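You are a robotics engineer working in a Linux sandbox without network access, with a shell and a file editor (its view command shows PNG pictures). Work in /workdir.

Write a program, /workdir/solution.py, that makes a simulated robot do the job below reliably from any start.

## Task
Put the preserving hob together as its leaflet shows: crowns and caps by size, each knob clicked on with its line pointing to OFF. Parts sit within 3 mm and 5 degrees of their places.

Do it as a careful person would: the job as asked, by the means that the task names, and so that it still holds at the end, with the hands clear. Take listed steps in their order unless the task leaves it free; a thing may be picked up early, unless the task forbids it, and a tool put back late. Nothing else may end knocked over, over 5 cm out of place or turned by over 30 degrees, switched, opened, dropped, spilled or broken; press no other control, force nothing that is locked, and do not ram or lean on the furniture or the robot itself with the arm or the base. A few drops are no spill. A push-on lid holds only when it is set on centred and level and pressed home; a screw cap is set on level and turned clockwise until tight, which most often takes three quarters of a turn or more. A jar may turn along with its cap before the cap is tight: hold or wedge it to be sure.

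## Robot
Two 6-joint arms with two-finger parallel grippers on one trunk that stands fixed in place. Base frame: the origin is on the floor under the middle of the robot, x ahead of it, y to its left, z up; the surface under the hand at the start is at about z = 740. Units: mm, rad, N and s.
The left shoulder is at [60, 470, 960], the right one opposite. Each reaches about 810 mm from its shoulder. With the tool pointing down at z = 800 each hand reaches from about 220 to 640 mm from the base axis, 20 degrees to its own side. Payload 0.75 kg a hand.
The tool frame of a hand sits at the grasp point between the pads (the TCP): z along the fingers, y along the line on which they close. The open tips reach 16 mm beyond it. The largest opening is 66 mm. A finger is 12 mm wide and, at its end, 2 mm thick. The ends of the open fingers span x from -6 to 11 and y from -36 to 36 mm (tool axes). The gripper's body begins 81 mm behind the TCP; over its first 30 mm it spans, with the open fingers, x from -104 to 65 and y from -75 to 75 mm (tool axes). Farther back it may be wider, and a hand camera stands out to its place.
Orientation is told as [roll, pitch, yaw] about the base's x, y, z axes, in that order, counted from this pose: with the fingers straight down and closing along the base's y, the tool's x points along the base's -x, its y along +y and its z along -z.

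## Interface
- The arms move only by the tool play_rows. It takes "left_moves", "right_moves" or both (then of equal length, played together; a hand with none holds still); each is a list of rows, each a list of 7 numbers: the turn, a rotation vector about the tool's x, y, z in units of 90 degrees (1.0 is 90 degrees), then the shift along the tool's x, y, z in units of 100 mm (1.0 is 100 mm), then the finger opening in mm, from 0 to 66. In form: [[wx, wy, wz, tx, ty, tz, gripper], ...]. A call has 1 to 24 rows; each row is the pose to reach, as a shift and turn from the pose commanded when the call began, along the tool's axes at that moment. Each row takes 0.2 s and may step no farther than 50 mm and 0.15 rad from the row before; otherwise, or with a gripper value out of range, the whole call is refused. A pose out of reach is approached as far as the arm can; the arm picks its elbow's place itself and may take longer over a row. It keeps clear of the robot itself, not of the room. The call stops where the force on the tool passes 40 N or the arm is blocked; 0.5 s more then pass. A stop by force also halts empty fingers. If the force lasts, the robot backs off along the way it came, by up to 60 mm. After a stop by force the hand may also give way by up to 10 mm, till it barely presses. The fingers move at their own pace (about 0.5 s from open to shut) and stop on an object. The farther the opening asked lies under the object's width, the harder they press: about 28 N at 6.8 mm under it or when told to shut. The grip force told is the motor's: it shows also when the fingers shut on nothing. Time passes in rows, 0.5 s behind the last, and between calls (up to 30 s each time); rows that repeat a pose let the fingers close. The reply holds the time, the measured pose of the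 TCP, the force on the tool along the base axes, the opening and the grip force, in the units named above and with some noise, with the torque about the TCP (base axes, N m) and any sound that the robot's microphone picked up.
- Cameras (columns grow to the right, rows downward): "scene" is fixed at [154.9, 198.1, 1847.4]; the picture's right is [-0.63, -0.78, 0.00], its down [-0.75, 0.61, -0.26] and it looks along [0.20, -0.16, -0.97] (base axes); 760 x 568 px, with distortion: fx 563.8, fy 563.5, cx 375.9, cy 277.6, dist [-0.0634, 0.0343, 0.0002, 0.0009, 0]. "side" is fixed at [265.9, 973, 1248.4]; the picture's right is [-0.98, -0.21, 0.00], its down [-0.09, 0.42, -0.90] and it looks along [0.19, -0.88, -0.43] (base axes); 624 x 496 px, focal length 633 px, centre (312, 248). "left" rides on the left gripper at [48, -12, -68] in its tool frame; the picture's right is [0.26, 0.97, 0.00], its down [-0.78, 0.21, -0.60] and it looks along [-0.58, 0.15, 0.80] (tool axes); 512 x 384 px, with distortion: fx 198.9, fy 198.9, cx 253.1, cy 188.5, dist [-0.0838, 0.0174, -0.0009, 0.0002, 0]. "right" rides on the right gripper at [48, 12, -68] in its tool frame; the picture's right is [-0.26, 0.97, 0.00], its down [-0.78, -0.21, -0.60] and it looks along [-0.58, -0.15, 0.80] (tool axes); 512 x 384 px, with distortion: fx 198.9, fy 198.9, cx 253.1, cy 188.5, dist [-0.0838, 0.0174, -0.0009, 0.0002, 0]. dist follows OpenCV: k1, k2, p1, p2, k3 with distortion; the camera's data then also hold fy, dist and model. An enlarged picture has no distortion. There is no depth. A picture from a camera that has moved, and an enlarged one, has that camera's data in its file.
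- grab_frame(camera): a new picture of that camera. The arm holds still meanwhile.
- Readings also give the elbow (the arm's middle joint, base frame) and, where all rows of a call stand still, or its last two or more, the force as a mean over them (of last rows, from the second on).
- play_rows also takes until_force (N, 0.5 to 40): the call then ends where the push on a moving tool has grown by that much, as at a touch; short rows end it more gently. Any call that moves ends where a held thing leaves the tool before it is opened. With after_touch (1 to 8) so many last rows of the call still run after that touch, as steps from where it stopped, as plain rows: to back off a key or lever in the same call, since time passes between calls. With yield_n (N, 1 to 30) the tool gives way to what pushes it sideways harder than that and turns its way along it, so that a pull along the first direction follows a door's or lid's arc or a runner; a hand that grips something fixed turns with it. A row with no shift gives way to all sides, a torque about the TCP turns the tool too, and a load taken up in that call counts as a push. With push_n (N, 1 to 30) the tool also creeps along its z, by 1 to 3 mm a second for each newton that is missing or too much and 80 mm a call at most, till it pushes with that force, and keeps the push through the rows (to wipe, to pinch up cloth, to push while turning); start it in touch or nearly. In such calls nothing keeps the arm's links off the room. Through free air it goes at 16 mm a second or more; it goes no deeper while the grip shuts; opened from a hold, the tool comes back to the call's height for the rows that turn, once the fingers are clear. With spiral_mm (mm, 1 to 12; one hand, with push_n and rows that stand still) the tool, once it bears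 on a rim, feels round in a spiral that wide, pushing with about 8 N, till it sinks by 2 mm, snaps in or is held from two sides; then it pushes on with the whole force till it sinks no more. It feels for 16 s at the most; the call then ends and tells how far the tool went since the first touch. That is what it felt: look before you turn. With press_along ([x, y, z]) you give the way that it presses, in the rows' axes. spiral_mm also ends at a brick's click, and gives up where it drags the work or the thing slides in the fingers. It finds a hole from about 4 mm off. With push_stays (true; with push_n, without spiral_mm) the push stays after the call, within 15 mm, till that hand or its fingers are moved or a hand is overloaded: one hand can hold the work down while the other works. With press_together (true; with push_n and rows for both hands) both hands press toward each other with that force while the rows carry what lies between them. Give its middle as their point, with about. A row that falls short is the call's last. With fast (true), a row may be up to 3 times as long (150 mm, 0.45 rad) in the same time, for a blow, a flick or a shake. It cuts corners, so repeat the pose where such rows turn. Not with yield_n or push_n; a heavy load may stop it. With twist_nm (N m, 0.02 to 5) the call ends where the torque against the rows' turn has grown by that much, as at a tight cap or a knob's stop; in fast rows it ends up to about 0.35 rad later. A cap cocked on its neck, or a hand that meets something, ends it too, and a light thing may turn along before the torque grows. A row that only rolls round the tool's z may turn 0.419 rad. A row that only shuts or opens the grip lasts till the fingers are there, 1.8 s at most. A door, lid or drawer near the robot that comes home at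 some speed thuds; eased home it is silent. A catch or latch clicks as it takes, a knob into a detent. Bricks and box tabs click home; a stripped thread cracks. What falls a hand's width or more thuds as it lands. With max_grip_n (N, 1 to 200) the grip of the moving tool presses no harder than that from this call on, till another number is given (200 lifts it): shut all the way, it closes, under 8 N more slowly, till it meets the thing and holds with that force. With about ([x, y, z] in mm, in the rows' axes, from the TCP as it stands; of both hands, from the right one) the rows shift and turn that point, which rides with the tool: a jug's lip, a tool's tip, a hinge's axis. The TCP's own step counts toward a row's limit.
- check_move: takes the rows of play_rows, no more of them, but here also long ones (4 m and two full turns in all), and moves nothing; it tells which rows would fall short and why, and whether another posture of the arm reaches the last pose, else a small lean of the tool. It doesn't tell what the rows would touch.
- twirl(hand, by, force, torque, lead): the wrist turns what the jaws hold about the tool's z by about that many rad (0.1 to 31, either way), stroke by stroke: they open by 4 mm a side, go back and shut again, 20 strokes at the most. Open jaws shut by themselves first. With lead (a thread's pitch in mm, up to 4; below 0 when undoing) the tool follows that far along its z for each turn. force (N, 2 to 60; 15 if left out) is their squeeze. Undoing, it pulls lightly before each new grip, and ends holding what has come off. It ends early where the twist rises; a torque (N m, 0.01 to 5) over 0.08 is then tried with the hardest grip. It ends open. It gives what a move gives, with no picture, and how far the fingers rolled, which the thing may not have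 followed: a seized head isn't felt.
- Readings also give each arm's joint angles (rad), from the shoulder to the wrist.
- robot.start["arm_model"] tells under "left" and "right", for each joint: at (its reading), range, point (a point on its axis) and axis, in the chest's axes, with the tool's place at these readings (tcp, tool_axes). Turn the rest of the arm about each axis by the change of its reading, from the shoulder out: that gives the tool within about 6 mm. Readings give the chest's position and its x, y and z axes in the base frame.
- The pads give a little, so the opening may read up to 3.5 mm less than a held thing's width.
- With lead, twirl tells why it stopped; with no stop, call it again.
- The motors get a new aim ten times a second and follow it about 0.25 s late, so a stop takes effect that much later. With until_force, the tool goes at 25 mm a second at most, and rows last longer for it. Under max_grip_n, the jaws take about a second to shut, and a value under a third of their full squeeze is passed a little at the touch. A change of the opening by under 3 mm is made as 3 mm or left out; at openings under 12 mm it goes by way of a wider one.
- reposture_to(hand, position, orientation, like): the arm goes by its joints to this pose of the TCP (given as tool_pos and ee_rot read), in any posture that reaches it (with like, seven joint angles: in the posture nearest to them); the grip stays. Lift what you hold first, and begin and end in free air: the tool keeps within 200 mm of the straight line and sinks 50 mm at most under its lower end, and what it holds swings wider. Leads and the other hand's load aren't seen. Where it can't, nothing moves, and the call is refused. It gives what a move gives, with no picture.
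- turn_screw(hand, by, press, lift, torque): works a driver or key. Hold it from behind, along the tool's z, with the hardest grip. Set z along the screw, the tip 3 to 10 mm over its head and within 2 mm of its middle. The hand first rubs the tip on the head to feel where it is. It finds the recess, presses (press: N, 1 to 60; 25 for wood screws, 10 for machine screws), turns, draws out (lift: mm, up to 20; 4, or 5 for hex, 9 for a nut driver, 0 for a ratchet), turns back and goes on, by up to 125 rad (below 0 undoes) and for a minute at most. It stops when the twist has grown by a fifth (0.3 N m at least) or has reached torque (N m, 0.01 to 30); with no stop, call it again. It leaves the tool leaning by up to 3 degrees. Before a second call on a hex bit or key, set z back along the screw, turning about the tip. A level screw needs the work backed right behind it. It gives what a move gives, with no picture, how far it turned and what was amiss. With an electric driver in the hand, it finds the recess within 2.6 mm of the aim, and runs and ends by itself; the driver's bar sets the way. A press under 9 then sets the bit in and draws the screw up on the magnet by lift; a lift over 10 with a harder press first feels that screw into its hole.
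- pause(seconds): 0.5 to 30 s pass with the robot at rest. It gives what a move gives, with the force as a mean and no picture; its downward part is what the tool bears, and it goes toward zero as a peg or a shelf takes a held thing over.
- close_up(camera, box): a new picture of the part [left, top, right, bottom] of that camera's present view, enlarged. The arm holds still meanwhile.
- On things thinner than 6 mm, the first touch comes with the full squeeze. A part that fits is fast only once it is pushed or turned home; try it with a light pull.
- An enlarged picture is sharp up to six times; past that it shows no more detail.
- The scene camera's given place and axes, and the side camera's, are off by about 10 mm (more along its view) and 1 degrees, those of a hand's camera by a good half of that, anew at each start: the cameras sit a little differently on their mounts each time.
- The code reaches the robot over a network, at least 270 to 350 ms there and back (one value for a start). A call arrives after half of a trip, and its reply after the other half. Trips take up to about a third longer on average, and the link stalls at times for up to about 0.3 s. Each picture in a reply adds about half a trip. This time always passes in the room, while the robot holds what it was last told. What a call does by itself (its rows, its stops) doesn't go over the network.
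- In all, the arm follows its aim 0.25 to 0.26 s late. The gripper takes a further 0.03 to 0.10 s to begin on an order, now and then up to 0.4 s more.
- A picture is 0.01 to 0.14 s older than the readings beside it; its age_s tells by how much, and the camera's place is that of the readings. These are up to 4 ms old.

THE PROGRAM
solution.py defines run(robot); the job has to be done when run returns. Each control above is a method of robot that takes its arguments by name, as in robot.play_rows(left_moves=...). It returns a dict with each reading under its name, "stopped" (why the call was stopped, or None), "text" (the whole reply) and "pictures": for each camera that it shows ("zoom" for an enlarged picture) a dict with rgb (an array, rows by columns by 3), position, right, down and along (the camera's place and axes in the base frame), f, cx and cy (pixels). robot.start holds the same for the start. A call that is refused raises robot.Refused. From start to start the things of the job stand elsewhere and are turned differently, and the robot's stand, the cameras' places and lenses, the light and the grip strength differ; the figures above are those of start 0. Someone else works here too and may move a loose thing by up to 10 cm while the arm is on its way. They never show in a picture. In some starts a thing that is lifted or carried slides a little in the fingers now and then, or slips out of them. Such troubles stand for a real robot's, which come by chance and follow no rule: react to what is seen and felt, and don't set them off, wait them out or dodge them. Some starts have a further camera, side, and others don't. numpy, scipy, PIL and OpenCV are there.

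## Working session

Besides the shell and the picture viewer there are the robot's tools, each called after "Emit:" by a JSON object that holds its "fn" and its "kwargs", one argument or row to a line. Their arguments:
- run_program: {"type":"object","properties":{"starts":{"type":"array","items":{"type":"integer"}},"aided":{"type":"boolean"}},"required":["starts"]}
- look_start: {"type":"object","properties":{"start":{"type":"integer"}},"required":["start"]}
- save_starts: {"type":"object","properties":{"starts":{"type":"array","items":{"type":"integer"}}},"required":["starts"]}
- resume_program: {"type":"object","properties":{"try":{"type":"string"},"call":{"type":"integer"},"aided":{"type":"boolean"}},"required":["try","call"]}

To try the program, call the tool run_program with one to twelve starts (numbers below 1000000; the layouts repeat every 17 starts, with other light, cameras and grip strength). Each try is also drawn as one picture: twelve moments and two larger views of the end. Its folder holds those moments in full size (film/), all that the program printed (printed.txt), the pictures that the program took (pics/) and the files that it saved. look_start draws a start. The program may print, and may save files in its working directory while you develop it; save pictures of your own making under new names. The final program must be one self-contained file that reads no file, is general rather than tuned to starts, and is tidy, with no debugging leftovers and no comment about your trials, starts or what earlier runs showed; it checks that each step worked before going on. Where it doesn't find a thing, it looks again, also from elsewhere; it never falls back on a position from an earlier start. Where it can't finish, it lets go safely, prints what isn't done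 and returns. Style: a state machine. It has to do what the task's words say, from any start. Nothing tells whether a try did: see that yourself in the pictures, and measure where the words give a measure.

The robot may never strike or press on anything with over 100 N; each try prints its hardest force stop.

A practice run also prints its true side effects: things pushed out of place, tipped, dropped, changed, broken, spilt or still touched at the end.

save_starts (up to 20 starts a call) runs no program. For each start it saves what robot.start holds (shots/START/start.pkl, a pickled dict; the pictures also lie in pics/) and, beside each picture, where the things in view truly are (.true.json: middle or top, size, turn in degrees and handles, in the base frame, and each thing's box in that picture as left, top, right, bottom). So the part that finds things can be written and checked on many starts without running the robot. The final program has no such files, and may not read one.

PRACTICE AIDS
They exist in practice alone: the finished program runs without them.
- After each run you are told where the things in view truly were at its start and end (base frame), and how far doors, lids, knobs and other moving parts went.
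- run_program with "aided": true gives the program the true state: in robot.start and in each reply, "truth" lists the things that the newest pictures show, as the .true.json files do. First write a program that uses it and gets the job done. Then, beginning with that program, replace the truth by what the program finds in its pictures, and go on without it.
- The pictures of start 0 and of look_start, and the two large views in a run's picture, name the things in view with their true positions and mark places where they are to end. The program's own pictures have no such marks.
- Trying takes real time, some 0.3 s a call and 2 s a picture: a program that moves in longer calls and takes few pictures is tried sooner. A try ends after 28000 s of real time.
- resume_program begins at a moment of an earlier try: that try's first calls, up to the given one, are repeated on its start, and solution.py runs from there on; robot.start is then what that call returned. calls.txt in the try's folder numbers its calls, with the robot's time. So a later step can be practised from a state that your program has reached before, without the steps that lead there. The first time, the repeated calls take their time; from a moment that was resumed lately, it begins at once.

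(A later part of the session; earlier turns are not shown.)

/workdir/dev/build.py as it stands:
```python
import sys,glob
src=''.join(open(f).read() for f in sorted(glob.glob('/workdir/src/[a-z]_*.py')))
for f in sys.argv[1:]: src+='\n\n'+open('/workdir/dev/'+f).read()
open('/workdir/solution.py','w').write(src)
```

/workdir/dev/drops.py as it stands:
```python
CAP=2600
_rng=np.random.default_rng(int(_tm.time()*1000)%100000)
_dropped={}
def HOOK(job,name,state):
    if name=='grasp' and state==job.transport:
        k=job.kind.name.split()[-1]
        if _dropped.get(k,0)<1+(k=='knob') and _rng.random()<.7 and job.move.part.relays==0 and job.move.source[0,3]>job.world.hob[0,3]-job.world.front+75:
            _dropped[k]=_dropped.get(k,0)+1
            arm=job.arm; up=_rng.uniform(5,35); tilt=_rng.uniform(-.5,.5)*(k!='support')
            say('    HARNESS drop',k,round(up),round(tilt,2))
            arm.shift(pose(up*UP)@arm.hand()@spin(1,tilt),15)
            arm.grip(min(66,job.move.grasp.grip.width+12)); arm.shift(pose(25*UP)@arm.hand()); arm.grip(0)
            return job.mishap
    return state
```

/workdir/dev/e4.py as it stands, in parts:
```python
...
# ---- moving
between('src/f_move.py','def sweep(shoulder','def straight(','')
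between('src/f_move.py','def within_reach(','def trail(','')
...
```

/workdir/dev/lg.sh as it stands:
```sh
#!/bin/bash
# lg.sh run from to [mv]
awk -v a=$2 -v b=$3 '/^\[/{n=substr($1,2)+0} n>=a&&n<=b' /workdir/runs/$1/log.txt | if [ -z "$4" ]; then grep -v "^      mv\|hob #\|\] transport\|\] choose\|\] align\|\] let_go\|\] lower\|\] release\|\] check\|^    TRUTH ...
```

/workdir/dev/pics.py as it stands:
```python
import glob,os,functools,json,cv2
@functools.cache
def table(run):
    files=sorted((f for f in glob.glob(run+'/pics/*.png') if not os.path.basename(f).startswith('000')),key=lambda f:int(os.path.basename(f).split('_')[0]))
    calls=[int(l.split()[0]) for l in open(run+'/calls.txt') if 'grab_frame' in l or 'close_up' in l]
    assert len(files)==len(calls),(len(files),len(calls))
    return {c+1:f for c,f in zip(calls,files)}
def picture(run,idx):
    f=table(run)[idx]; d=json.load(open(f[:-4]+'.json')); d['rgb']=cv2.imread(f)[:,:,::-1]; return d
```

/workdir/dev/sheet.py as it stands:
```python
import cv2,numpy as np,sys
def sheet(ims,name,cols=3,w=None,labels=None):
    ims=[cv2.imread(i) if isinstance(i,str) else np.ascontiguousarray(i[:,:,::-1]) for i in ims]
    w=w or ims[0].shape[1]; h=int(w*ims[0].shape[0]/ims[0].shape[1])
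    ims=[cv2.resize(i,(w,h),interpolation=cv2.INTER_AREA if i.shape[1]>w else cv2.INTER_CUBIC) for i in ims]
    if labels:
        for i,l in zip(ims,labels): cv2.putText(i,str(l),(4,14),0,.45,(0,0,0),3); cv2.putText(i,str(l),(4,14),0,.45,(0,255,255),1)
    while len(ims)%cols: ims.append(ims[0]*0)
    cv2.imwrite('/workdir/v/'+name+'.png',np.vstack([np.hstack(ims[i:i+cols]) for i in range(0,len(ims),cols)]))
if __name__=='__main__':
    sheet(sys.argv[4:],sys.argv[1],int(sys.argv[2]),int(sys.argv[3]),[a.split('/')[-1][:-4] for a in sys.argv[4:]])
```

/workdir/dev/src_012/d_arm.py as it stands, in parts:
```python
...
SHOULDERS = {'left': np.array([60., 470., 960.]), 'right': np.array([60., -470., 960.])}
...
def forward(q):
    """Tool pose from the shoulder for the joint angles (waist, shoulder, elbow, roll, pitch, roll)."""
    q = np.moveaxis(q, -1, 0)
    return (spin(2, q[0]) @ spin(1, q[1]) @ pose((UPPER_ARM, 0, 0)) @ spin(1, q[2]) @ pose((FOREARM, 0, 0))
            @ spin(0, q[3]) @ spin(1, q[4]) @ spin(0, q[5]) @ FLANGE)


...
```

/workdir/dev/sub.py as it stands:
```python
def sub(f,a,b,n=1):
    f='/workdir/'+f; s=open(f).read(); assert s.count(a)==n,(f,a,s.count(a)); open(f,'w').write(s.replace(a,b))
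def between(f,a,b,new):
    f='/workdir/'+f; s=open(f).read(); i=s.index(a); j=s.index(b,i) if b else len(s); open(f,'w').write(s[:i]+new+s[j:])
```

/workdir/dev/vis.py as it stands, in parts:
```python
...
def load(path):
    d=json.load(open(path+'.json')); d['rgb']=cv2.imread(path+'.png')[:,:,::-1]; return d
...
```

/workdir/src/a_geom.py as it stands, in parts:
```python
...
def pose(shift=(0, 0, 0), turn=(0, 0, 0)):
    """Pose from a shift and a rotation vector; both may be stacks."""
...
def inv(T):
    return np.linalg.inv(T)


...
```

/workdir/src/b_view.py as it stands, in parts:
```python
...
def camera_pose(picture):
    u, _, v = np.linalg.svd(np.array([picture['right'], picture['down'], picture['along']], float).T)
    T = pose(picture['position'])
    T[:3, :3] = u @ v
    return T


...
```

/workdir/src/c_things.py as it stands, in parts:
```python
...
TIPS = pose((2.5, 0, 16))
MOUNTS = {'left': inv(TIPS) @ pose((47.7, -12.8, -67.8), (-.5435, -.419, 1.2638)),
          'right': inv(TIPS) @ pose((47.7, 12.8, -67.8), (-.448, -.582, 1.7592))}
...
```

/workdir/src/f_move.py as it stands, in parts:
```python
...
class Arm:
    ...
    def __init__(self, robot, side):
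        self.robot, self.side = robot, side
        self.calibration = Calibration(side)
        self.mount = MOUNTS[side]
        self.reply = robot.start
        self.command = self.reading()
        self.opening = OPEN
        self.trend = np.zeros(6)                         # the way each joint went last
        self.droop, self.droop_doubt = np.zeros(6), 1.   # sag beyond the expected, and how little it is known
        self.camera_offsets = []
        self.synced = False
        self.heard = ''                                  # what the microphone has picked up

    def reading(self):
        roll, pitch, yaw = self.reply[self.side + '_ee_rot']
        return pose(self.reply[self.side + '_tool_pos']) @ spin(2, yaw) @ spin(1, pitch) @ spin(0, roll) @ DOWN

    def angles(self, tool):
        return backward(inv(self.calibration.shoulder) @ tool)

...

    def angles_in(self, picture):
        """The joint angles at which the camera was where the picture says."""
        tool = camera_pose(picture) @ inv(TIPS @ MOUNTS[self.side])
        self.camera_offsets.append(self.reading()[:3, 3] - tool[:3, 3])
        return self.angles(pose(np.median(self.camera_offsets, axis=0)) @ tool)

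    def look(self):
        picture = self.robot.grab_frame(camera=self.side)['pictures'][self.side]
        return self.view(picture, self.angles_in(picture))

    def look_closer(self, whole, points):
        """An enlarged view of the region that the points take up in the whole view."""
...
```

```bash
cd /workdir/dev; cat sub.py; cat > e9.py <<'EOF'
from sub import *
between('f_move.py','    def angles_in(self, picture):','    def look(self):','''    def angles_in(self, picture):
        """The joint angles at which the camera was where the picture says.

        Its told place differs from the readings by an offset in the tool's frame and one in the base frame."""
        tool = camera_pose(picture) @ inv(TIPS @ MOUNTS[self.side])
        terms = np.c_[tool[:3, :3], np.eye(3)]
        self.offset_sums += terms.T @ np.c_[terms, (self.reading() - tool)[:3, 3]]
        offsets = np.linalg.solve(self.offset_sums[:, :6] + np.diag([.01] * 3 + [.1] * 3), self.offset_sums[:, 6])
        return self.angles(pose(terms @ offsets) @ tool)

''')
sub('f_move.py',"        self.camera_offsets = []\n","        self.offset_sums = np.zeros((6, 7))               # normal equations for the camera's offsets\n")
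EOF
python3 e9.py; sed -n '/def angles_in/,/def look(/p' ../src/f_move.py
cat > t30.py <<'EOF'
from lib import *
from pics import picture,table
for run in sys.argv[1:]:
    run='/workdir/runs/'+run; D=pickle.load(open(run+'/dbg.pkl','rb')); res={'left':[],'right':[]}; S={k:np.zeros((6,7)) for k in res}
    for idx,f in sorted(table(run).items()):
        side='left' if 'left' in f else 'right' if 'right' in f else None
        if side is None: continue
        ms=[m for m in D['moves'] if m['side']==side and m['n']==idx-2]
        if not ms: continue
        p=json.load(open(f[:-4]+'.json')); tool=camera_pose(p)@inv(TIPS@MOUNTS[side]); R=pose(SHOULDERS[side])@forward(ms[-1]['q'])
        terms=np.c_[tool[:3,:3],np.eye(3)]; S[side]+=terms.T@np.c_[terms,(R-tool)[:3,3]]
        o=np.linalg.solve(S[side][:,:6]+np.diag([.01]*3+[.1]*3),S[side][:,6])
        res[side].append(np.linalg.norm(terms@o-(R-tool)[:3,3]))
        last=o; res[side+'o']=o
    print(run[-7:],*[(s,np.percentile(res[s],[50,90,100]).round(2),res[s+'o'].round(1)) for s in SHOULDERS])
EOF
python3 t30.py $(ls ../runs | grep '^015')
```

```text
def sub(f,a,b,n=1):
    f='/workdir/'+f; s=open(f).read(); assert s.count(a)==n,(f,a,s.count(a)); open(f,'w').write(s.replace(a,b))
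def between(f,a,b,new):
    f='/workdir/'+f; s=open(f).read(); i=s.index(a); j=s.index(b,i) if b else len(s); open(f,'w').write(s[:i]+new+s[j:])
    def angles_in(self, picture):
        """The joint angles at which the camera was where the picture says."""
        tool = camera_pose(picture) @ inv(TIPS @ MOUNTS[self.side])
        self.camera_offsets.append(self.reading()[:3, 3] - tool[:3, 3])
        return self.angles(pose(np.median(self.camera_offsets, axis=0)) @ tool)

    def look(self):
start20 ('left', array([0.28, 0.53, 0.77]), array([ 0.1, -0.3,  0.1, -0.2, -0.4,  0.3])) ('right', array([0.26, 0.41, 1.59]), array([ 0.1,  0.2,  0.1,  1.2, -0.7,  0.2]))
start21 ('left', array([0.26, 0.49, 0.93]), array([ 0.1, -0.3, -0. , -0.1,  0.4,  0.2])) ('right', array([0.29, 0.49, 0.94]), array([ 0.3,  0.2,  0.1, -1.1, -0.3,  0.2]))
start22 ('left', array([0.24, 0.48, 1.65]), array([ 0.2, -0.4,  0. , -0.4,  0. ,  0.2])) ('right', array([0.26, 0.47, 1.55]), array([ 0.2,  0.2,  0. ,  0.4, -1.1,  0.2]))
start23 ('left', array([0.23, 0.45, 0.69]), array([ 0.1, -0.2, -0. ,  0.2,  0.1,  0.1])) ('right', array([0.26, 0.5 , 2.23]), array([-0.8, -0.1, -0.8, -0.6,  1.1,  0.1]))
start24 ('left', array([0.3 , 0.46, 0.63]), array([ 0.1, -0.3,  0.1,  0.2,  0.2,  0.2])) ('right', array([0.28, 0.59, 3.19]), array([ 0.2,  0.3,  0.1, -0.5,  0.5,  0.2]))
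start25 ('left', array([0.27, 0.5 , 0.89]), array([ 0.1, -0.2,  0.1, -0.2,  0.4,  0.2])) ('right', array([0.31, 0.44, 0.91]), array([ 0.3,  0.3,  0.1, -1. , -0.7,  0.2]))
start26 ('left', array([0.25, 0.47, 0.9 ]), array([ 0.2, -0.2,  0. ,  0.3,  0.2,  0.2])) ('right', array([0.27, 0.45, 1.  ]), array([ 0.2,  0.2,  0.2, -0.7,  0.6,  0.2]))
start27 ('left', array([0.26, 0.47, 1.18]), array([ 0.1, -0.2,  0. , -0. ,  0.3,  0.1])) ('right', array([0.23, 0.39, 1.48]), array([ 0.2,  0.2,  0. , -0.9,  0. ,  0.1]))
start28 ('left', array([0.27, 0.51, 1.04]), array([ 0.2, -0.2,  0. , -0. , -0.5,  0.3])) ('right', array([0.27, 0.55, 1.3 ]), array([ 0.2,  0.2,  0. ,  1.4, -0.1,  0.3]))
start29 ('left', array([0.28, 0.58, 1.22]), array([ 0.1, -0.2,  0. , -0.4, -0.1,  0.1])) ('right', array([0.25, 0.46, 1.19]), array([ 0.2,  0.1,  0.1,  0.5, -0.7,  0.2]))
start30 ('left', array([0.27, 0.51, 1.48]), array([ 0.2, -0.2,  0. , -0.4,  0.2,  0.3])) ('right', array([0.25, 0.4 , 2.81]), array([ 0.2,  0.2,  0. , -0.8, -1.2,  0.2]))
start31 ('left', array([0.25, 0.49, 1.76]), array([ 0.2, -0.2, -0. ,  0.6,  0.1,  0.2])) ('right', array([0.26, 0.54, 2.64]), array([ 5.8,  1.7, -7.9, -0.4,  1.3,  0. ]))Traceback (most recent call last):
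  File "/workdir/dev/e9.py", line 2, in <module>
    between('f_move.py','    def angles_in(self, picture):','    def look(self):','''    def angles_in(self, picture):
    ~~~~~~~^^^^^^^^^^^^^^^^^^^^^^^^^^^^^^^^^^^^^^^^^^^^^^^^^^^^^^^^^^^^^^^^^^^^^^^^^^^^^^^^^^^^^^^^^^^^^^^^^^^^^^^^^^^
            """The joint angles at which the camera was where the picture says.
            ^^^^^^^^^^^^^^^^^^^^^^^^^^^^^^^^^^^^^^^^^^^^^^^^^^^^^^^^^^^^^^^^^^^
    ...<7 lines>...
    
    
    ''')
    ^^^^
  File "/workdir/dev/sub.py", line 4, in between
    f='/workdir/'+f; s=open(f).read(); i=s.index(a); j=s.index(b,i) if b else len(s); open(f,'w').write(s[:i]+new+s[j:])
                       ~~~~^^^
FileNotFoundError: [Errno 2] No such file or directory: '/workdir/f_move.py'
```

```bash
cd /workdir/dev; sed -i "s/'f_move.py'/'src\/f_move.py'/" e9.py; python3 e9.py; grep -h "calib [lr]" ../runs/015_*/log.txt; ls ../shots | wc -l; ls ../shots | tr '\n' ' '
```

```text
    calib left True 6 [-5.   3.9  6.3 -0.1 -1.1 -0.1] 1.4
    calib right True 6 [-3.2  0.5  1.3  0.2 -1.   0.8] 1.9
    calib left True 6 [-0.3  3.8  9.5 -0.   0.2 -0.4] 1.8
    calib right True 6 [ 1.   2.5 -0.6  0.1 -0.2  1. ] 1.6
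    calib left True 6 [-0.6  3.1 -1.6 -0.  -0.9 -0.4] 2.2
    calib right True 6 [ 0.7  3.9  2.7 -0.1 -0.5  0.8] 1.0
    calib left True 6 [ 1.6  3.2 -4.9 -0.4 -0.8 -0.2] 1.5
    calib right True 6 [-4.7  1.  -3.4 -0.7 -2.1  0.7] 3.8
    calib left True 6 [-4.2 -1.2  0.  -0.2 -1.4 -0.3] 1.9
    calib right True 6 [-8.1 -6.8  4.6  0.2 -0.4  0.4] 0.8
    calib left True 6 [ 3.2 -0.6 -5.5 -0.3  0.4 -0.2] 1.1
    calib right True 6 [-4.1  2.3  1.6 -0.  -0.8  0.6] 2.2
    calib left True 6 [-0.1  3.4  5.3 -0.2 -0.6 -0.2] 0.9
    calib right True 6 [-4.3 -0.9  3.4  0.3 -1.2  0.6] 1.6
    calib left True 6 [-15.8   4.4  11.8  -0.2   0.4  -0.1] 1.8
    calib right True 6 [-3.8  0.1  4.2  0.3 -1.1  0.9] 2.5
    calib left True 6 [-6.6 -1.2  8.6  0.4 -0.9 -0.7] 1.4
    calib right True 6 [ 1.9 -2.3 -3.9  0.1 -0.3  1.2] 1.4
    calib left True 5 [-7.   1.5  0.2 -0.2  0.2  0.4] 1.1
    calib right True 6 [-9.4 -0.5  3.3  0.2  0.1  0.1] 1.2
    calib left True 6 [ 3.   1.1 -9.4 -0.5 -0.7 -0.4] 0.8
    calib right True 6 [ 0.8 -4.2  8.8  0.2  0.2  0.4] 1.1
    calib left True 6 [ 5.1 -7.4 -9.8  0.3  0.4 -0.9] 1.1
    calib right True 6 [11.5  5.9 -6.5  0.5 -0.  -0.1] 2.3
17
0 1 10 11 12 13 14 15 16 2 3 4 5 6 7 8 9 
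```

```bash
cd /workdir/dev; sed -n '/def angles_in/,/def look(/p' ../src/f_move.py; python3 build.py dbg.py drops.py; python3 -c "import ast;ast.parse(open('/workdir/solution.py').read())"
```

```text
    def angles_in(self, picture):
        """The joint angles at which the camera was where the picture says.

        Its told place differs from the readings by an offset in the tool's frame and one in the base frame."""
        tool = camera_pose(picture) @ inv(TIPS @ MOUNTS[self.side])
        terms = np.c_[tool[:3, :3], np.eye(3)]
        self.offset_sums += terms.T @ np.c_[terms, (self.reading() - tool)[:3, 3]]
        offsets = np.linalg.solve(self.offset_sums[:, :6] + np.diag([.01] * 3 + [.1] * 3), self.offset_sums[:, 6])
        return self.angles(pose(terms @ offsets) @ tool)

    def look(self):
```

Emit:
{"fn": "run_program", "kwargs": {
  "starts": [31,32,33,34,35,36,37,38,39,40,41,42],
  "aided": true
}}

```text
start 31: the program ran to its end; ended at 1856 s after 1302 calls; force stops 0; side effects: none; picture: runs/016_start31/film.png
truly, at the start (base frame, mm): mixer tube middle [358.0, 1.0, 761.0], turned -3.0 degrees; large burner crown middle [602.0, -284.0, 752.0], turned -96.0 degrees; large burner cap middle [387.0, -239.0, 748.0], turned -105.0 degrees; pan support middle [603.0, 300.0, 766.0], turned -107.0 degrees; mixer tube middle [400.0, -30.0, 761.0], turned -78.0 degrees; small burner crown middle [595.0, -377.0, 752.0], turned -157.0 degrees; small burner cap middle [387.0, -355.0, 748.0], turned -146.0 degrees; pan support middle [425.0, 330.0, 766.0], turned -135.0 degrees; mixer tube middle [325.0, -95.0, 761.0], turned -13.0 degrees; medium burner crown middle [476.0, -270.0, 752.0], turned -67.0 degrees; medium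 burner cap middle [481.0, -388.0, 748.0], turned -75.0 degrees; pan support middle [623.0, 455.0, 766.0], turned -162.0 degrees; hob knob middle [410.0, 194.0, 753.0], turned 54.0 degrees; hob knob middle [378.0, -80.0, 753.0], turned 80.0 degrees; hob knob middle [397.0, -154.0, 753.0], turned -101.0 degrees; preserving hob middle [553.0, 0.0, 773.0], turned -90.0 degrees
truly, at the end (base frame, mm): mixer tube middle [583.0, 135.0, 783.0], turned 23.0 degrees; large burner crown middle [583.0, 135.0, 800.0], turned -20.0 degrees; large burner cap middle [583.0, 135.0, 815.0], turned -46.0 degrees; pan support middle [582.0, 136.0, 808.0], turned -90.0 degrees; mixer tube middle [583.0, 10.0, 783.0], turned -169.0 degrees; small burner crown middle [583.0, 11.0, 800.0], turned -36.0 degrees; small burner cap middle [583.0, 11.0, 815.0], turned -12.0 degrees; pan support middle [583.0, 9.0, 808.0], turned 0.0 degrees; mixer tube middle [583.0, -115.0, 783.0], turned 5.0 degrees; medium burner crown middle [584.0, -115.0, 800.0], turned 101.0 degrees; medium burner cap middle [584.0, -114.0, 815.0], turned 15.0 degrees; pan support middle [584.0, -115.0, 808.0], turned 0.0 degrees; hob knob middle [487.0, 10.0, 796.0], turned -89.0 degrees; hob knob middle [487.0, 135.0, 796.0], turned -90.0 degrees; hob knob middle [487.0, -115.0, 796.0], turned -90.0 degrees
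setback mishap mixer tube 111
setback choose knob 235
setback choose None 244
setback choose None 253
setback choose None 262
setback approach mixer tube 276
setback choose mixer tube 276
setback approach mixer tube 292
setback mishap medium crown 408
setback approach medium crown 426
setback approach large crown 554
setback mishap medium cap 692
setback mishap pan support 889
setback mishap knob 1180
setback mishap knob 1210
time 1850.2 1066 setbacks 35

start 32: the program ran to its end; ended at 1463 s after 1133 calls; force stops 0; side effects: none; picture: runs/016_start32/film.png
truly, at the start (base frame, mm): mixer tube middle [390.0, 1.0, 761.0], turned -92.0 degrees; large burner crown middle [549.0, -277.0, 752.0], turned -69.0 degrees; large burner cap middle [338.0, -338.0, 748.0], turned -104.0 degrees; pan support middle [597.0, 305.0, 766.0], turned -172.0 degrees; mixer tube middle [387.0, -207.0, 761.0], turned -9.0 degrees; small burner crown middle [712.0, -345.0, 752.0], turned -74.0 degrees; small burner cap middle [431.0, -357.0, 748.0], turned -85.0 degrees; pan support middle [443.0, 296.0, 766.0], turned 164.0 degrees; mixer tube middle [412.0, 57.0, 761.0], turned 103.0 degrees; medium burner crown middle [448.0, -281.0, 752.0], turned -53.0 degrees; medium burner cap middle [506.0, -389.0, 748.0], turned -75.0 degrees; pan support middle [655.0, 446.0, 766.0], turned -91.0 degrees; hob knob middle [323.0, -7.0, 753.0], turned -90.0 degrees; hob knob middle [413.0, -57.0, 753.0], turned -115.0 degrees; hob knob middle [416.0, -145.0, 753.0], turned 106.0 degrees; preserving hob middle [553.0, 0.0, 773.0], turned -90.0 degrees
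truly, at the end (base frame, mm): mixer tube middle [583.0, 136.0, 783.0], turned -113.0 degrees; large burner crown middle [584.0, 135.0, 800.0], turned -46.0 degrees; large burner cap middle [584.0, 135.0, 815.0], turned 76.0 degrees; pan support middle [584.0, 9.0, 808.0], turned -90.0 degrees; mixer tube middle [583.0, 11.0, 783.0], turned -102.0 degrees; small burner crown middle [583.0, 11.0, 800.0], turned -73.0 degrees; small burner cap middle [583.0, 11.0, 815.0], turned -174.0 degrees; pan support middle [584.0, -114.0, 808.0], turned 0.0 degrees; mixer tube middle [583.0, -115.0, 783.0], turned 74.0 degrees; medium burner crown middle [583.0, -114.0, 800.0], turned -150.0 degrees; medium burner cap middle [583.0, -114.0, 815.0], turned -119.0 degrees; pan support middle [584.0, 135.0, 808.0], turned -90.0 degrees; hob knob middle [487.0, 135.0, 796.0], turned -90.0 degrees; hob knob middle [487.0, -115.0, 796.0], turned -90.0 degrees; hob knob middle [487.0, 10.0, 796.0], turned -90.0 degrees
setback mishap mixer tube 69
setback approach medium crown 255
setback mishap large crown 327
setback mishap medium cap 496
setback mishap pan support 689
setback mishap knob 948
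setback mishap knob 1038
time 1459.1 868 setbacks 7

start 33: the program ran to its end; ended at 1504 s after 1065 calls; force stops 0; side effects: none; picture: runs/016_start33/film.png
truly, at the start (base frame, mm): mixer tube middle [329.0, 112.0, 761.0], turned -70.0 degrees; large burner crown middle [574.0, -323.0, 752.0], turned -74.0 degrees; large burner cap middle [287.0, -292.0, 748.0], turned 168.0 degrees; pan support middle [519.0, 254.0, 766.0], turned -88.0 degrees; mixer tube middle [280.0, 108.0, 761.0], turned -46.0 degrees; small burner crown middle [569.0, -440.0, 752.0], turned 110.0 degrees; small burner cap middle [298.0, -377.0, 748.0], turned 154.0 degrees; pan support middle [362.0, 278.0, 766.0], turned -46.0 degrees; mixer tube middle [370.0, -160.0, 761.0], turned 89.0 degrees; medium burner crown middle [491.0, -306.0, 752.0], turned -85.0 degrees; medium burner cap middle [410.0, -435.0, 748.0], turned -42.0 degrees; pan support middle [560.0, 396.0, 766.0], turned 105.0 degrees; hob knob middle [333.0, -63.0, 753.0], turned -153.0 degrees; hob knob middle [305.0, -163.0, 753.0], turned 151.0 degrees; hob knob middle [379.0, -304.0, 753.0], turned 65.0 degrees; preserving hob middle [503.0, -50.0, 773.0], turned -90.0 degrees
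truly, at the end (base frame, mm): mixer tube middle [533.0, 86.0, 783.0], turned -112.0 degrees; large burner crown middle [534.0, 85.0, 800.0], turned -41.0 degrees; large burner cap middle [534.0, 85.0, 815.0], turned -176.0 degrees; pan support middle [534.0, -164.0, 808.0], turned 90.0 degrees; mixer tube middle [533.0, -40.0, 783.0], turned -67.0 degrees; small burner crown middle [533.0, -39.0, 800.0], turned -175.0 degrees; small burner cap middle [533.0, -39.0, 815.0], turned -26.0 degrees; pan support middle [533.0, -41.0, 808.0], turned 0.0 degrees; mixer tube middle [534.0, -165.0, 783.0], turned -113.0 degrees; medium burner crown middle [534.0, -165.0, 800.0], turned -117.0 degrees; medium burner cap middle [534.0, -164.0, 815.0], turned 78.0 degrees; pan support middle [533.0, 84.0, 808.0], turned 90.0 degrees; hob knob middle [437.0, 85.0, 796.0], turned -90.0 degrees; hob knob middle [437.0, -40.0, 796.0], turned -90.0 degrees; hob knob middle [437.0, -165.0, 796.0], turned -90.0 degrees
setback mishap mixer tube 70
setback mishap medium crown 270
setback approach large crown 380
setback mishap medium cap 489
setback mishap pan support 680
setback mishap knob 881
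setback mishap knob 911
time 1498.1 843 setbacks 7

start 34: the program ran to its end; ended at 1451 s after 1043 calls; force stops 0; side effects: none; picture: runs/016_start34/film.png
truly, at the start (base frame, mm): mixer tube middle [354.0, 94.0, 761.0], turned -93.0 degrees; large burner crown middle [607.0, -226.0, 752.0], turned -26.0 degrees; large burner cap middle [375.0, -239.0, 748.0], turned -92.0 degrees; pan support middle [539.0, 342.0, 766.0], turned -94.0 degrees; mixer tube middle [347.0, 160.0, 761.0], turned -84.0 degrees; small burner crown middle [556.0, -306.0, 752.0], turned -87.0 degrees; small burner cap middle [334.0, -342.0, 748.0], turned 78.0 degrees; pan support middle [379.0, 415.0, 766.0], turned -4.0 degrees; mixer tube middle [345.0, -28.0, 761.0], turned -121.0 degrees; medium burner crown middle [490.0, -204.0, 752.0], turned -66.0 degrees; medium burner cap middle [425.0, -341.0, 748.0], turned -59.0 degrees; pan support middle [634.0, 488.0, 766.0], turned 180.0 degrees; hob knob middle [301.0, 47.0, 753.0], turned 97.0 degrees; hob knob middle [342.0, -110.0, 753.0], turned -32.0 degrees; hob knob middle [277.0, -225.0, 753.0], turned 122.0 degrees; preserving hob middle [503.0, 50.0, 773.0], turned -90.0 degrees
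truly, at the end (base frame, mm): mixer tube middle [533.0, -65.0, 783.0], turned -127.0 degrees; large burner crown middle [534.0, 185.0, 800.0], turned 47.0 degrees; large burner cap middle [534.0, 185.0, 815.0], turned -19.0 degrees; pan support middle [534.0, 184.0, 808.0], turned -90.0 degrees; mixer tube middle [533.0, 185.0, 783.0], turned -67.0 degrees; small burner crown middle [533.0, 61.0, 800.0], turned -29.0 degrees; small burner cap middle [533.0, 62.0, 815.0], turned -148.0 degrees; pan support middle [534.0, -64.0, 808.0], turned 180.0 degrees; mixer tube middle [533.0, 60.0, 783.0], turned -7.0 degrees; medium burner crown middle [534.0, -64.0, 800.0], turned -126.0 degrees; medium burner cap middle [534.0, -64.0, 815.0], turned 45.0 degrees; pan support middle [534.0, 59.0, 808.0], turned -180.0 degrees; hob knob middle [437.0, 185.0, 796.0], turned -90.0 degrees; hob knob middle [437.0, -65.0, 796.0], turned -90.0 degrees; hob knob middle [437.0, 60.0, 796.0], turned -91.0 degrees
setback mishap mixer tube 104
setback mishap knob 173
setback mishap medium cap 488
setback mishap pan support 665
setback mishap knob 850
time 1446.8 846 setbacks 5

start 35: the program ran to its end; ended at 1507 s after 1053 calls; force stops 0; side effects: none; picture: runs/016_start35/film.png
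truly, at the start (base frame, mm): mixer tube middle [372.0, 155.0, 761.0], turned -121.0 degrees; large burner crown middle [694.0, -256.0, 752.0], turned -86.0 degrees; large burner cap middle [329.0, -253.0, 748.0], turned 130.0 degrees; pan support middle [642.0, 443.0, 766.0], turned -36.0 degrees; mixer tube middle [317.0, 341.0, 761.0], turned 180.0 degrees; small burner crown middle [608.0, -322.0, 752.0], turned 12.0 degrees; small burner cap middle [344.0, -340.0, 748.0], turned 109.0 degrees; pan support middle [421.0, 287.0, 766.0], turned -86.0 degrees; mixer tube middle [635.0, 326.0, 761.0], turned -124.0 degrees; medium burner crown middle [475.0, -275.0, 752.0], turned -102.0 degrees; medium burner cap middle [419.0, -370.0, 748.0], turned -172.0 degrees; pan support middle [361.0, 438.0, 766.0], turned -19.0 degrees; hob knob middle [347.0, 1.0, 753.0], turned -157.0 degrees; hob knob middle [359.0, -64.0, 753.0], turned -8.0 degrees; hob knob middle [275.0, -72.0, 753.0], turned 35.0 degrees; preserving hob middle [503.0, 0.0, 773.0], turned -90.0 degrees
truly, at the end (base frame, mm): mixer tube middle [534.0, 135.0, 783.0], turned -139.0 degrees; large burner crown middle [533.0, 135.0, 800.0], turned -133.0 degrees; large burner cap middle [534.0, 134.0, 815.0], turned -169.0 degrees; pan support middle [533.0, 134.0, 808.0], turned 0.0 degrees; mixer tube middle [533.0, 10.0, 783.0], turned -6.0 degrees; small burner crown middle [533.0, 11.0, 800.0], turned 88.0 degrees; small burner cap middle [533.0, 12.0, 815.0], turned -130.0 degrees; pan support middle [534.0, 9.0, 808.0], turned 180.0 degrees; mixer tube middle [534.0, -114.0, 783.0], turned 36.0 degrees; medium burner crown middle [533.0, -115.0, 800.0], turned -161.0 degrees; medium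 burner cap middle [533.0, -114.0, 815.0], turned 99.0 degrees; pan support middle [534.0, -114.0, 808.0], turned 180.0 degrees; hob knob middle [437.0, 135.0, 796.0], turned -90.0 degrees; hob knob middle [437.0, -115.0, 796.0], turned -89.0 degrees; hob knob middle [437.0, 10.0, 796.0], turned -90.0 degrees
setback mishap mixer tube 65
setback mishap medium crown 245
setback mishap large cap 539
setback approach large cap 591
setback mishap pan support 695
setback mishap knob 837
setback mishap knob 866
time 1503.4 843 setbacks 7

start 36: the program ran to its end; ended at 1479 s after 1025 calls; force stops 0; side effects: none; picture: runs/016_start36/film.png
truly, at the start (base frame, mm): mixer tube middle [396.0, 51.0, 761.0], turned -138.0 degrees; large burner crown middle [612.0, -254.0, 752.0], turned -85.0 degrees; large burner cap middle [384.0, -221.0, 748.0], turned 110.0 degrees; pan support middle [579.0, 290.0, 766.0], turned -77.0 degrees; mixer tube middle [390.0, 124.0, 761.0], turned -143.0 degrees; small burner crown middle [689.0, -322.0, 752.0], turned -60.0 degrees; small burner cap middle [357.0, -327.0, 748.0], turned -113.0 degrees; pan support middle [355.0, 232.0, 766.0], turned -94.0 degrees; mixer tube middle [337.0, 384.0, 761.0], turned 120.0 degrees; medium burner crown middle [475.0, -260.0, 752.0], turned 64.0 degrees; medium burner cap middle [499.0, -377.0, 748.0], turned -90.0 degrees; pan support middle [466.0, 455.0, 766.0], turned -87.0 degrees; hob knob middle [355.0, -29.0, 753.0], turned -95.0 degrees; hob knob middle [414.0, -92.0, 753.0], turned 100.0 degrees; hob knob middle [350.0, -111.0, 753.0], turned 89.0 degrees; preserving hob middle [553.0, 0.0, 773.0], turned -90.0 degrees
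truly, at the end (base frame, mm): mixer tube middle [583.0, 135.0, 783.0], turned 22.0 degrees; large burner crown middle [583.0, 135.0, 800.0], turned 10.0 degrees; large burner cap middle [584.0, 135.0, 815.0], turned 110.0 degrees; pan support middle [584.0, 134.0, 808.0], turned -90.0 degrees; mixer tube middle [583.0, -115.0, 783.0], turned 172.0 degrees; small burner crown middle [584.0, 10.0, 800.0], turned 15.0 degrees; small burner cap middle [584.0, 10.0, 815.0], turned 18.0 degrees; pan support middle [584.0, 9.0, 808.0], turned 180.0 degrees; mixer tube middle [583.0, 10.0, 783.0], turned -55.0 degrees; medium burner crown middle [584.0, -115.0, 800.0], turned -3.0 degrees; medium burner cap middle [584.0, -115.0, 815.0], turned -135.0 degrees; pan support middle [583.0, -115.0, 808.0], turned 90.0 degrees; hob knob middle [487.0, -115.0, 796.0], turned -90.0 degrees; hob knob middle [487.0, 135.0, 796.0], turned -90.0 degrees; hob knob middle [487.0, 10.0, 796.0], turned -91.0 degrees
setback mishap mixer tube 83
setback mishap mixer tube 186
setback mishap medium crown 310
setback approach large crown 374
setback mishap medium cap 526
time 1474.4 849 setbacks 5

start 37: the program ran to its end; ended at 1456 s after 1046 calls; force stops 1, the hardest at 40 N; side effects: none; picture: runs/016_start37/film.png
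truly, at the start (base frame, mm): mixer tube middle [333.0, 519.0, 761.0], turned 13.0 degrees; large burner crown middle [700.0, -250.0, 752.0], turned -170.0 degrees; large burner cap middle [375.0, -223.0, 748.0], turned -97.0 degrees; pan support middle [656.0, 494.0, 766.0], turned 141.0 degrees; mixer tube middle [460.0, 297.0, 761.0], turned 148.0 degrees; small burner crown middle [643.0, -329.0, 752.0], turned 7.0 degrees; small burner cap middle [397.0, -343.0, 748.0], turned -35.0 degrees; pan support middle [360.0, 198.0, 766.0], turned 90.0 degrees; mixer tube middle [559.0, 292.0, 761.0], turned 166.0 degrees; medium burner crown middle [504.0, -235.0, 752.0], turned 134.0 degrees; medium burner cap middle [599.0, -259.0, 748.0], turned -169.0 degrees; pan support middle [473.0, 409.0, 766.0], turned 81.0 degrees; hob knob middle [364.0, 46.0, 753.0], turned -70.0 degrees; hob knob middle [386.0, -37.0, 753.0], turned 33.0 degrees; hob knob middle [410.0, -125.0, 753.0], turned 25.0 degrees; preserving hob middle [553.0, 50.0, 773.0], turned -90.0 degrees
truly, at the end (base frame, mm): mixer tube middle [584.0, -65.0, 783.0], turned -49.0 degrees; large burner crown middle [583.0, 185.0, 800.0], turned 163.0 degrees; large burner cap middle [584.0, 185.0, 815.0], turned -37.0 degrees; pan support middle [583.0, 185.0, 808.0], turned 180.0 degrees; mixer tube middle [583.0, 185.0, 783.0], turned -144.0 degrees; small burner crown middle [583.0, 60.0, 800.0], turned 24.0 degrees; small burner cap middle [584.0, 60.0, 815.0], turned -35.0 degrees; pan support middle [584.0, -65.0, 808.0], turned 0.0 degrees; mixer tube middle [583.0, 60.0, 783.0], turned 23.0 degrees; medium burner crown middle [583.0, -65.0, 800.0], turned 74.0 degrees; medium burner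 cap middle [583.0, -64.0, 815.0], turned 176.0 degrees; pan support middle [584.0, 59.0, 808.0], turned -180.0 degrees; hob knob middle [487.0, 185.0, 796.0], turned -90.0 degrees; hob knob middle [487.0, -65.0, 796.0], turned -90.0 degrees; hob knob middle [487.0, 60.0, 796.0], turned -89.0 degrees
setback mishap mixer tube 67
setback mishap medium crown 296
setback mishap knob 930
time 1451.8 847 setbacks 3

start 38: the program ran to its end; ended at 1531 s after 1144 calls; force stops 0; side effects: none; picture: runs/016_start38/film.png
truly, at the start (base frame, mm): mixer tube middle [292.0, 237.0, 761.0], turned -68.0 degrees; large burner crown middle [643.0, -266.0, 752.0], turned -171.0 degrees; large burner cap middle [378.0, -267.0, 748.0], turned -83.0 degrees; pan support middle [674.0, 322.0, 766.0], turned 73.0 degrees; mixer tube middle [370.0, 278.0, 761.0], turned -166.0 degrees; small burner crown middle [547.0, -344.0, 752.0], turned -144.0 degrees; small burner cap middle [372.0, -384.0, 748.0], turned 58.0 degrees; pan support middle [516.0, 320.0, 766.0], turned 7.0 degrees; mixer tube middle [283.0, -240.0, 761.0], turned -108.0 degrees; medium burner crown middle [482.0, -251.0, 752.0], turned -104.0 degrees; medium burner cap middle [448.0, -372.0, 748.0], turned -2.0 degrees; pan support middle [361.0, 464.0, 766.0], turned -13.0 degrees; hob knob middle [361.0, 3.0, 753.0], turned -87.0 degrees; hob knob middle [317.0, -88.0, 753.0], turned 176.0 degrees; hob knob middle [308.0, -182.0, 753.0], turned -165.0 degrees; preserving hob middle [503.0, 0.0, 773.0], turned -90.0 degrees
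truly, at the end (base frame, mm): mixer tube middle [534.0, 10.0, 783.0], turned 23.0 degrees; large burner crown middle [534.0, 135.0, 800.0], turned -110.0 degrees; large burner cap middle [534.0, 135.0, 815.0], turned -53.0 degrees; pan support middle [533.0, 9.0, 808.0], turned 90.0 degrees; mixer tube middle [533.0, 135.0, 783.0], turned 130.0 degrees; small burner crown middle [534.0, 10.0, 800.0], turned -57.0 degrees; small burner cap middle [534.0, 10.0, 815.0], turned -78.0 degrees; pan support middle [534.0, 134.0, 808.0], turned 90.0 degrees; mixer tube middle [533.0, -115.0, 783.0], turned -38.0 degrees; medium burner crown middle [534.0, -115.0, 800.0], turned -165.0 degrees; medium burner cap middle [534.0, -115.0, 815.0], turned 33.0 degrees; pan support middle [533.0, -114.0, 808.0], turned 180.0 degrees; hob knob middle [437.0, 135.0, 796.0], turned -90.0 degrees; hob knob middle [437.0, 10.0, 796.0], turned -90.0 degrees; hob knob middle [437.0, -115.0, 796.0], turned -90.0 degrees
setback mishap medium crown 190
setback mishap medium cap 382
setback approach medium cap 397
setback approach pan support 632
setback mishap pan support 752
setback mishap knob 859
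setback approach knob 909
time 1528.0 871 setbacks 7

start 39: the program ran to its end; ended at 1570 s after 1197 calls; force stops 0; side effects: none; picture: runs/016_start39/film.png
truly, at the start (base frame, mm): mixer tube middle [333.0, 336.0, 761.0], turned 47.0 degrees; large burner crown middle [654.0, -277.0, 752.0], turned 139.0 degrees; large burner cap middle [319.0, -223.0, 748.0], turned -89.0 degrees; pan support middle [675.0, 378.0, 766.0], turned 132.0 degrees; mixer tube middle [281.0, 206.0, 761.0], turned -4.0 degrees; small burner crown middle [516.0, -338.0, 752.0], turned -64.0 degrees; small burner cap middle [320.0, -316.0, 748.0], turned -127.0 degrees; pan support middle [461.0, 355.0, 766.0], turned -71.0 degrees; mixer tube middle [333.0, 292.0, 761.0], turned -178.0 degrees; medium burner crown middle [485.0, -261.0, 752.0], turned -83.0 degrees; medium burner cap middle [404.0, -316.0, 748.0], turned 146.0 degrees; pan support middle [382.0, 522.0, 766.0], turned 177.0 degrees; hob knob middle [342.0, 162.0, 753.0], turned 38.0 degrees; hob knob middle [334.0, 57.0, 753.0], turned -143.0 degrees; hob knob middle [352.0, -29.0, 753.0], turned 70.0 degrees; preserving hob middle [503.0, 50.0, 773.0], turned -90.0 degrees
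truly, at the end (base frame, mm): mixer tube middle [534.0, -66.0, 783.0], turned -11.0 degrees; large burner crown middle [534.0, 185.0, 800.0], turned -116.0 degrees; large burner cap middle [535.0, 184.0, 815.0], turned -44.0 degrees; pan support middle [534.0, 59.0, 808.0], turned -180.0 degrees; mixer tube middle [534.0, 185.0, 783.0], turned 23.0 degrees; small burner crown middle [534.0, 60.0, 800.0], turned -64.0 degrees; small burner cap middle [534.0, 59.0, 815.0], turned -82.0 degrees; pan support middle [534.0, 184.0, 808.0], turned 0.0 degrees; mixer tube middle [533.0, 60.0, 783.0], turned 68.0 degrees; medium burner crown middle [534.0, -65.0, 800.0], turned -144.0 degrees; medium burner cap middle [534.0, -65.0, 815.0], turned 85.0 degrees; pan support middle [534.0, -64.0, 808.0], turned 0.0 degrees; hob knob middle [437.0, 60.0, 796.0], turned -90.0 degrees; hob knob middle [437.0, 185.0, 796.0], turned -90.0 degrees; hob knob middle [437.0, -65.0, 796.0], turned -90.0 degrees
setback mishap mixer tube 110
setback mishap small crown 313
setback mishap medium cap 556
setback approach medium cap 577
setback mishap pan support 891
setback mishap knob 1000
setback mishap knob 1033
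time 1566.0 912 setbacks 7

start 40: the program ran to its end; ended at 1494 s after 1059 calls; force stops 0; side effects: none; picture: runs/016_start40/film.png
truly, at the start (base frame, mm): mixer tube middle [363.0, 146.0, 761.0], turned -53.0 degrees; large burner crown middle [575.0, -324.0, 752.0], turned -80.0 degrees; large burner cap middle [333.0, -305.0, 748.0], turned -24.0 degrees; pan support middle [696.0, 300.0, 766.0], turned -4.0 degrees; mixer tube middle [297.0, 220.0, 761.0], turned 163.0 degrees; small burner crown middle [646.0, -417.0, 752.0], turned 18.0 degrees; small burner cap middle [319.0, -421.0, 748.0], turned 165.0 degrees; pan support middle [328.0, 344.0, 766.0], turned -6.0 degrees; mixer tube middle [511.0, 256.0, 761.0], turned -54.0 degrees; medium burner crown middle [419.0, -346.0, 752.0], turned -78.0 degrees; medium burner cap middle [389.0, -421.0, 748.0], turned -91.0 degrees; pan support middle [493.0, 407.0, 766.0], turned -104.0 degrees; hob knob middle [352.0, -153.0, 753.0], turned -2.0 degrees; hob knob middle [325.0, -18.0, 753.0], turned 111.0 degrees; hob knob middle [327.0, -212.0, 753.0], turned 109.0 degrees; preserving hob middle [503.0, -50.0, 773.0], turned -90.0 degrees
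truly, at the end (base frame, mm): mixer tube middle [533.0, 85.0, 783.0], turned -113.0 degrees; large burner crown middle [533.0, 85.0, 800.0], turned -22.0 degrees; large burner cap middle [534.0, 86.0, 815.0], turned 20.0 degrees; pan support middle [533.0, -40.0, 808.0], turned -90.0 degrees; mixer tube middle [533.0, -165.0, 783.0], turned 111.0 degrees; small burner crown middle [533.0, -40.0, 800.0], turned 17.0 degrees; small burner cap middle [534.0, -39.0, 815.0], turned -60.0 degrees; pan support middle [533.0, -165.0, 808.0], turned -180.0 degrees; mixer tube middle [533.0, -39.0, 783.0], turned 99.0 degrees; medium burner crown middle [534.0, -165.0, 800.0], turned -22.0 degrees; medium burner cap middle [534.0, -165.0, 815.0], turned -144.0 degrees; pan support middle [533.0, 85.0, 808.0], turned -90.0 degrees; hob knob middle [437.0, -165.0, 796.0], turned -90.0 degrees; hob knob middle [437.0, 85.0, 796.0], turned -90.0 degrees; hob knob middle [437.0, -40.0, 796.0], turned -90.0 degrees
setback mishap mixer tube 66
setback mishap medium crown 259
setback mishap medium cap 452
setback approach medium cap 467
setback mishap pan support 717
time 1490.1 845 setbacks 5

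start 41: the program ran to its end; ended at 1482 s after 1032 calls; force stops 0; side effects: none; picture: runs/016_start41/film.png
truly, at the start (base frame, mm): mixer tube middle [681.0, 169.0, 761.0], turned 96.0 degrees; large burner crown middle [608.0, -275.0, 752.0], turned -90.0 degrees; large burner cap middle [447.0, -251.0, 748.0], turned 178.0 degrees; pan support middle [749.0, 356.0, 766.0], turned 124.0 degrees; mixer tube middle [336.0, 21.0, 761.0], turned -2.0 degrees; small burner crown middle [758.0, -305.0, 752.0], turned 142.0 degrees; small burner cap middle [360.0, -311.0, 748.0], turned -77.0 degrees; pan support middle [461.0, 319.0, 766.0], turned -87.0 degrees; mixer tube middle [336.0, 258.0, 761.0], turned -111.0 degrees; medium burner crown middle [526.0, -280.0, 752.0], turned -24.0 degrees; medium burner cap middle [520.0, -389.0, 748.0], turned -92.0 degrees; pan support middle [446.0, 451.0, 766.0], turned 5.0 degrees; hob knob middle [391.0, -14.0, 753.0], turned -11.0 degrees; hob knob middle [377.0, -93.0, 753.0], turned 60.0 degrees; hob knob middle [339.0, -201.0, 753.0], turned 109.0 degrees; preserving hob middle [553.0, 0.0, 773.0], turned -90.0 degrees
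truly, at the end (base frame, mm): mixer tube middle [583.0, 10.0, 783.0], turned 77.0 degrees; large burner crown middle [584.0, 135.0, 800.0], turned -104.0 degrees; large burner cap middle [584.0, 135.0, 815.0], turned 105.0 degrees; pan support middle [584.0, 9.0, 808.0], turned 90.0 degrees; mixer tube middle [583.0, 136.0, 783.0], turned -17.0 degrees; small burner crown middle [583.0, 11.0, 800.0], turned 173.0 degrees; small burner cap middle [583.0, 11.0, 815.0], turned 178.0 degrees; pan support middle [583.0, 134.0, 808.0], turned 0.0 degrees; mixer tube middle [583.0, -115.0, 783.0], turned -174.0 degrees; medium burner crown middle [583.0, -115.0, 800.0], turned -84.0 degrees; medium burner cap middle [584.0, -115.0, 815.0], turned -137.0 degrees; pan support middle [583.0, -114.0, 808.0], turned 180.0 degrees; hob knob middle [487.0, -115.0, 796.0], turned -90.0 degrees; hob knob middle [487.0, 10.0, 796.0], turned -91.0 degrees; hob knob middle [487.0, 135.0, 796.0], turned -90.0 degrees
setback mishap mixer tube 175
setback grasp mixer tube 198
setback mishap large crown 320
setback mishap medium cap 470
setback mishap pan support 694
setback mishap knob 977
time 1477.6 841 setbacks 6

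start 42: the program ran to its end; ended at 599 s after 454 calls; force stops 0; side effects: none; picture: runs/016_start42/film.png
truly, at the start (base frame, mm): mixer tube middle [356.0, 218.0, 761.0], turned 163.0 degrees; large burner crown middle [612.0, -171.0, 752.0], turned -82.0 degrees; large burner cap middle [351.0, -120.0, 748.0], turned 0.0 degrees; pan support middle [572.0, 385.0, 766.0], turned -89.0 degrees; mixer tube middle [348.0, 284.0, 761.0], turned -10.0 degrees; small burner crown middle [597.0, -270.0, 752.0], turned -74.0 degrees; small burner cap middle [331.0, -286.0, 748.0], turned -30.0 degrees; pan support middle [396.0, 402.0, 766.0], turned 90.0 degrees; mixer tube middle [296.0, 383.0, 761.0], turned -104.0 degrees; medium burner crown middle [489.0, -190.0, 752.0], turned 64.0 degrees; medium burner cap middle [422.0, -279.0, 748.0], turned -94.0 degrees; pan support middle [611.0, 532.0, 766.0], turned -90.0 degrees; hob knob middle [299.0, 107.0, 753.0], turned 72.0 degrees; hob knob middle [358.0, 32.0, 753.0], turned -141.0 degrees; hob knob middle [279.0, 42.0, 753.0], turned -131.0 degrees; preserving hob middle [503.0, 100.0, 773.0], turned -90.0 degrees
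truly, at the end (base frame, mm): mixer tube middle [382.0, 194.0, 749.0], turned -150.0 degrees; large burner crown middle [612.0, -171.0, 752.0], turned -82.0 degrees; large burner cap middle [351.0, -120.0, 748.0], turned 0.0 degrees; pan support middle [572.0, 385.0, 766.0], turned -89.0 degrees; mixer tube middle [533.0, 235.0, 783.0], turned -10.0 degrees; small burner crown middle [597.0, -270.0, 752.0], turned -74.0 degrees; small burner cap middle [331.0, -286.0, 748.0], turned -30.0 degrees; pan support middle [396.0, 402.0, 766.0], turned 90.0 degrees; mixer tube middle [533.0, 109.0, 783.0], turned -23.0 degrees; medium burner crown middle [489.0, -190.0, 752.0], turned 64.0 degrees; medium burner cap middle [422.0, -279.0, 748.0], turned -94.0 degrees; pan support middle [611.0, 532.0, 766.0], turned -90.0 degrees; hob knob middle [299.0, 107.0, 753.0], turned 72.0 degrees; hob knob middle [358.0, 32.0, 753.0], turned -141.0 degrees; hob knob middle [279.0, 42.0, 753.0], turned -131.0 degrees
setback mishap mixer tube 72
setback choose mixer tube 172
setback choose None 182
setback choose None 192
setback choose None 255
setback choose None 265
setback choose None 328
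setback choose None 392
setback choose None 454
Not done: 1 x mixer tube not in place.
Not done: 1 x large crown not in place.
Not done: 1 x small crown not in place.
Not done: 1 x medium crown not in place.
Not done: 1 x large cap not in place.
Not done: 1 x small cap not in place.
Not done: 1 x medium cap not in place.
Not done: 3 x pan support not in place.
Not done: 3 x knob not in place.
time 593.0 391 setbacks 41
```

```bash
cd /workdir/dev; ./lg.sh 016_start42 60 270 | cut -c1-170 | head -120
```

```text
[60 92s 72r] grasp 
 held #2 pic69 mixer tube share 0.86 n 82 x [0.1 0.3 0.9 0.4 0.4 0.1] w 19.6 lean 1.2
 HARNESS drop tube 32 -0.13
[72 110s 79r] mishap 
 SETBACK 1 in mishap -> let_go
[74 113s 80r] survey 
 loose 15 seated 0
[86 119s 94r] approach mixer tube left tilt 0 from [345.8 289. 740. ] to [531.2 239.5 762. ] seat 0 cost 0.5
 stand #3 pic91 mixer tube share 0.86 n 101 x [0.5 -0.5 0.2 -0. 0.3 0. ] lean 0.3
 stand #4 pic94 mixer tube share 0.89 n 115 x [0. -0.1 -0.5 -0.1 0.1 -0. ] lean 0.4
[93 135s 98r] grasp 
 held #5 pic100 mixer tube share 0.85 n 77 x [-0.8 0.4 -0.1 0.3 0.2 0.2] w 18.7 lean 1.1
 held #6 pic105 mixer tube share 0.86 n 79 x [0.4 -0.2 -0.7 -0. 0. -0.2] w 18.7 lean 0.1
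 OFF [0.4 0.1 41.7 0.1 -0.1 0.1] TRUTH off [0. -0. 42.] tilt 1 yaw -9.0
 held #8 pic112 mixer tube share 0.89 n 49 x [0.5 -0.2 -0.6 -0.6 -1.4 -0. ] w 18.7 lean 1.5
 OFF [1.2 -0. 10.6 0.8 -1.5 -0.1] TRUTH off [0. -1. 10.] tilt 1 yaw -9.0
[113 163s 112r] inspect 
 stand #10 pic117 mixer tube share 1.00 n 67 x [0.7 -0.2 0.8 0.4 -0.6 -0. ] lean 0.6
 OFF [0.5 -0.1 0.6 0.3 -0.6 0. ] TRUTH off [0. -0. 0.] tilt 0 yaw -10.0
[116 165s 114r] survey 
 loose 14 seated 1
[128 173s 125r] approach mixer tube left tilt 16 from [293.9 388.4 740. ] to [531.2 114.5 762. ] seat 1 cost 1.6
 stand #12 pic133 mixer tube share 0.91 n 99 x [0.7 0.2 0.3 0. 0. 0. ] lean 0.0
 stand #13 pic136 mixer tube share 0.92 n 101 x [-0.2 0.1 -0.1 0. 0.1 0. ] lean 0.1
[135 189s 130r] grasp 
 held #14 pic142 mixer tube share 0.66 n 52 x [0.4 0.1 -0.5 0.1 -0.2 0.1] w 19.4 lean 0.3
 held #15 pic147 mixer tube share 0.76 n 61 x [0.1 -0.2 -0.4 -0.3 -0.3 -0. ] w 19.4 lean 0.2
 OFF [-2.7 -2.5 42.7 0.2 0. 0.3] TRUTH off [3. -3. 42.] tilt 0 yaw -14.0
 held #17 pic155 mixer tube share 0.71 n 44 x [-0.2 -0. -0.3 0. -1. 0.1] w 18.7 lean 1.0
 OFF [-0.2 -0.6 10.2 -0.1 -0.9 -0.1] TRUTH off [-0. -1. 9.] tilt 0 yaw -23.0
[156 220s 144r] inspect 
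 stand #19 pic160 mixer tube share 1.00 n 68 x [-0.4 -0. 0.4 0.3 0.1 -0. ] lean 0.2
 OFF [-0.1 0.2 0.3 0.3 0. -0. ] TRUTH off [-0. -1. 0.] tilt 2 yaw -23.0
[159 221s 146r] survey 
 loose 13 seated 2
 SETBACK 6 in choose -> survey
[172 232s 159r] survey 
 loose 13 seated 2
 SETBACK 11 in choose -> survey
[182 232s 174r] survey 
 loose 13 seated 2
 SETBACK 16 in choose -> survey
[192 232s 184r] survey 
 loose 12 seated 2
[202 232s 193r] search 
[243 325s 222r] survey 
 loose 13 seated 2
 SETBACK 21 in choose -> survey
[255 333s 234r] survey 
 loose 13 seated 2
 SETBACK 26 in choose -> survey
[265 333s 248r] survey 
 loose 12 seated 2
```

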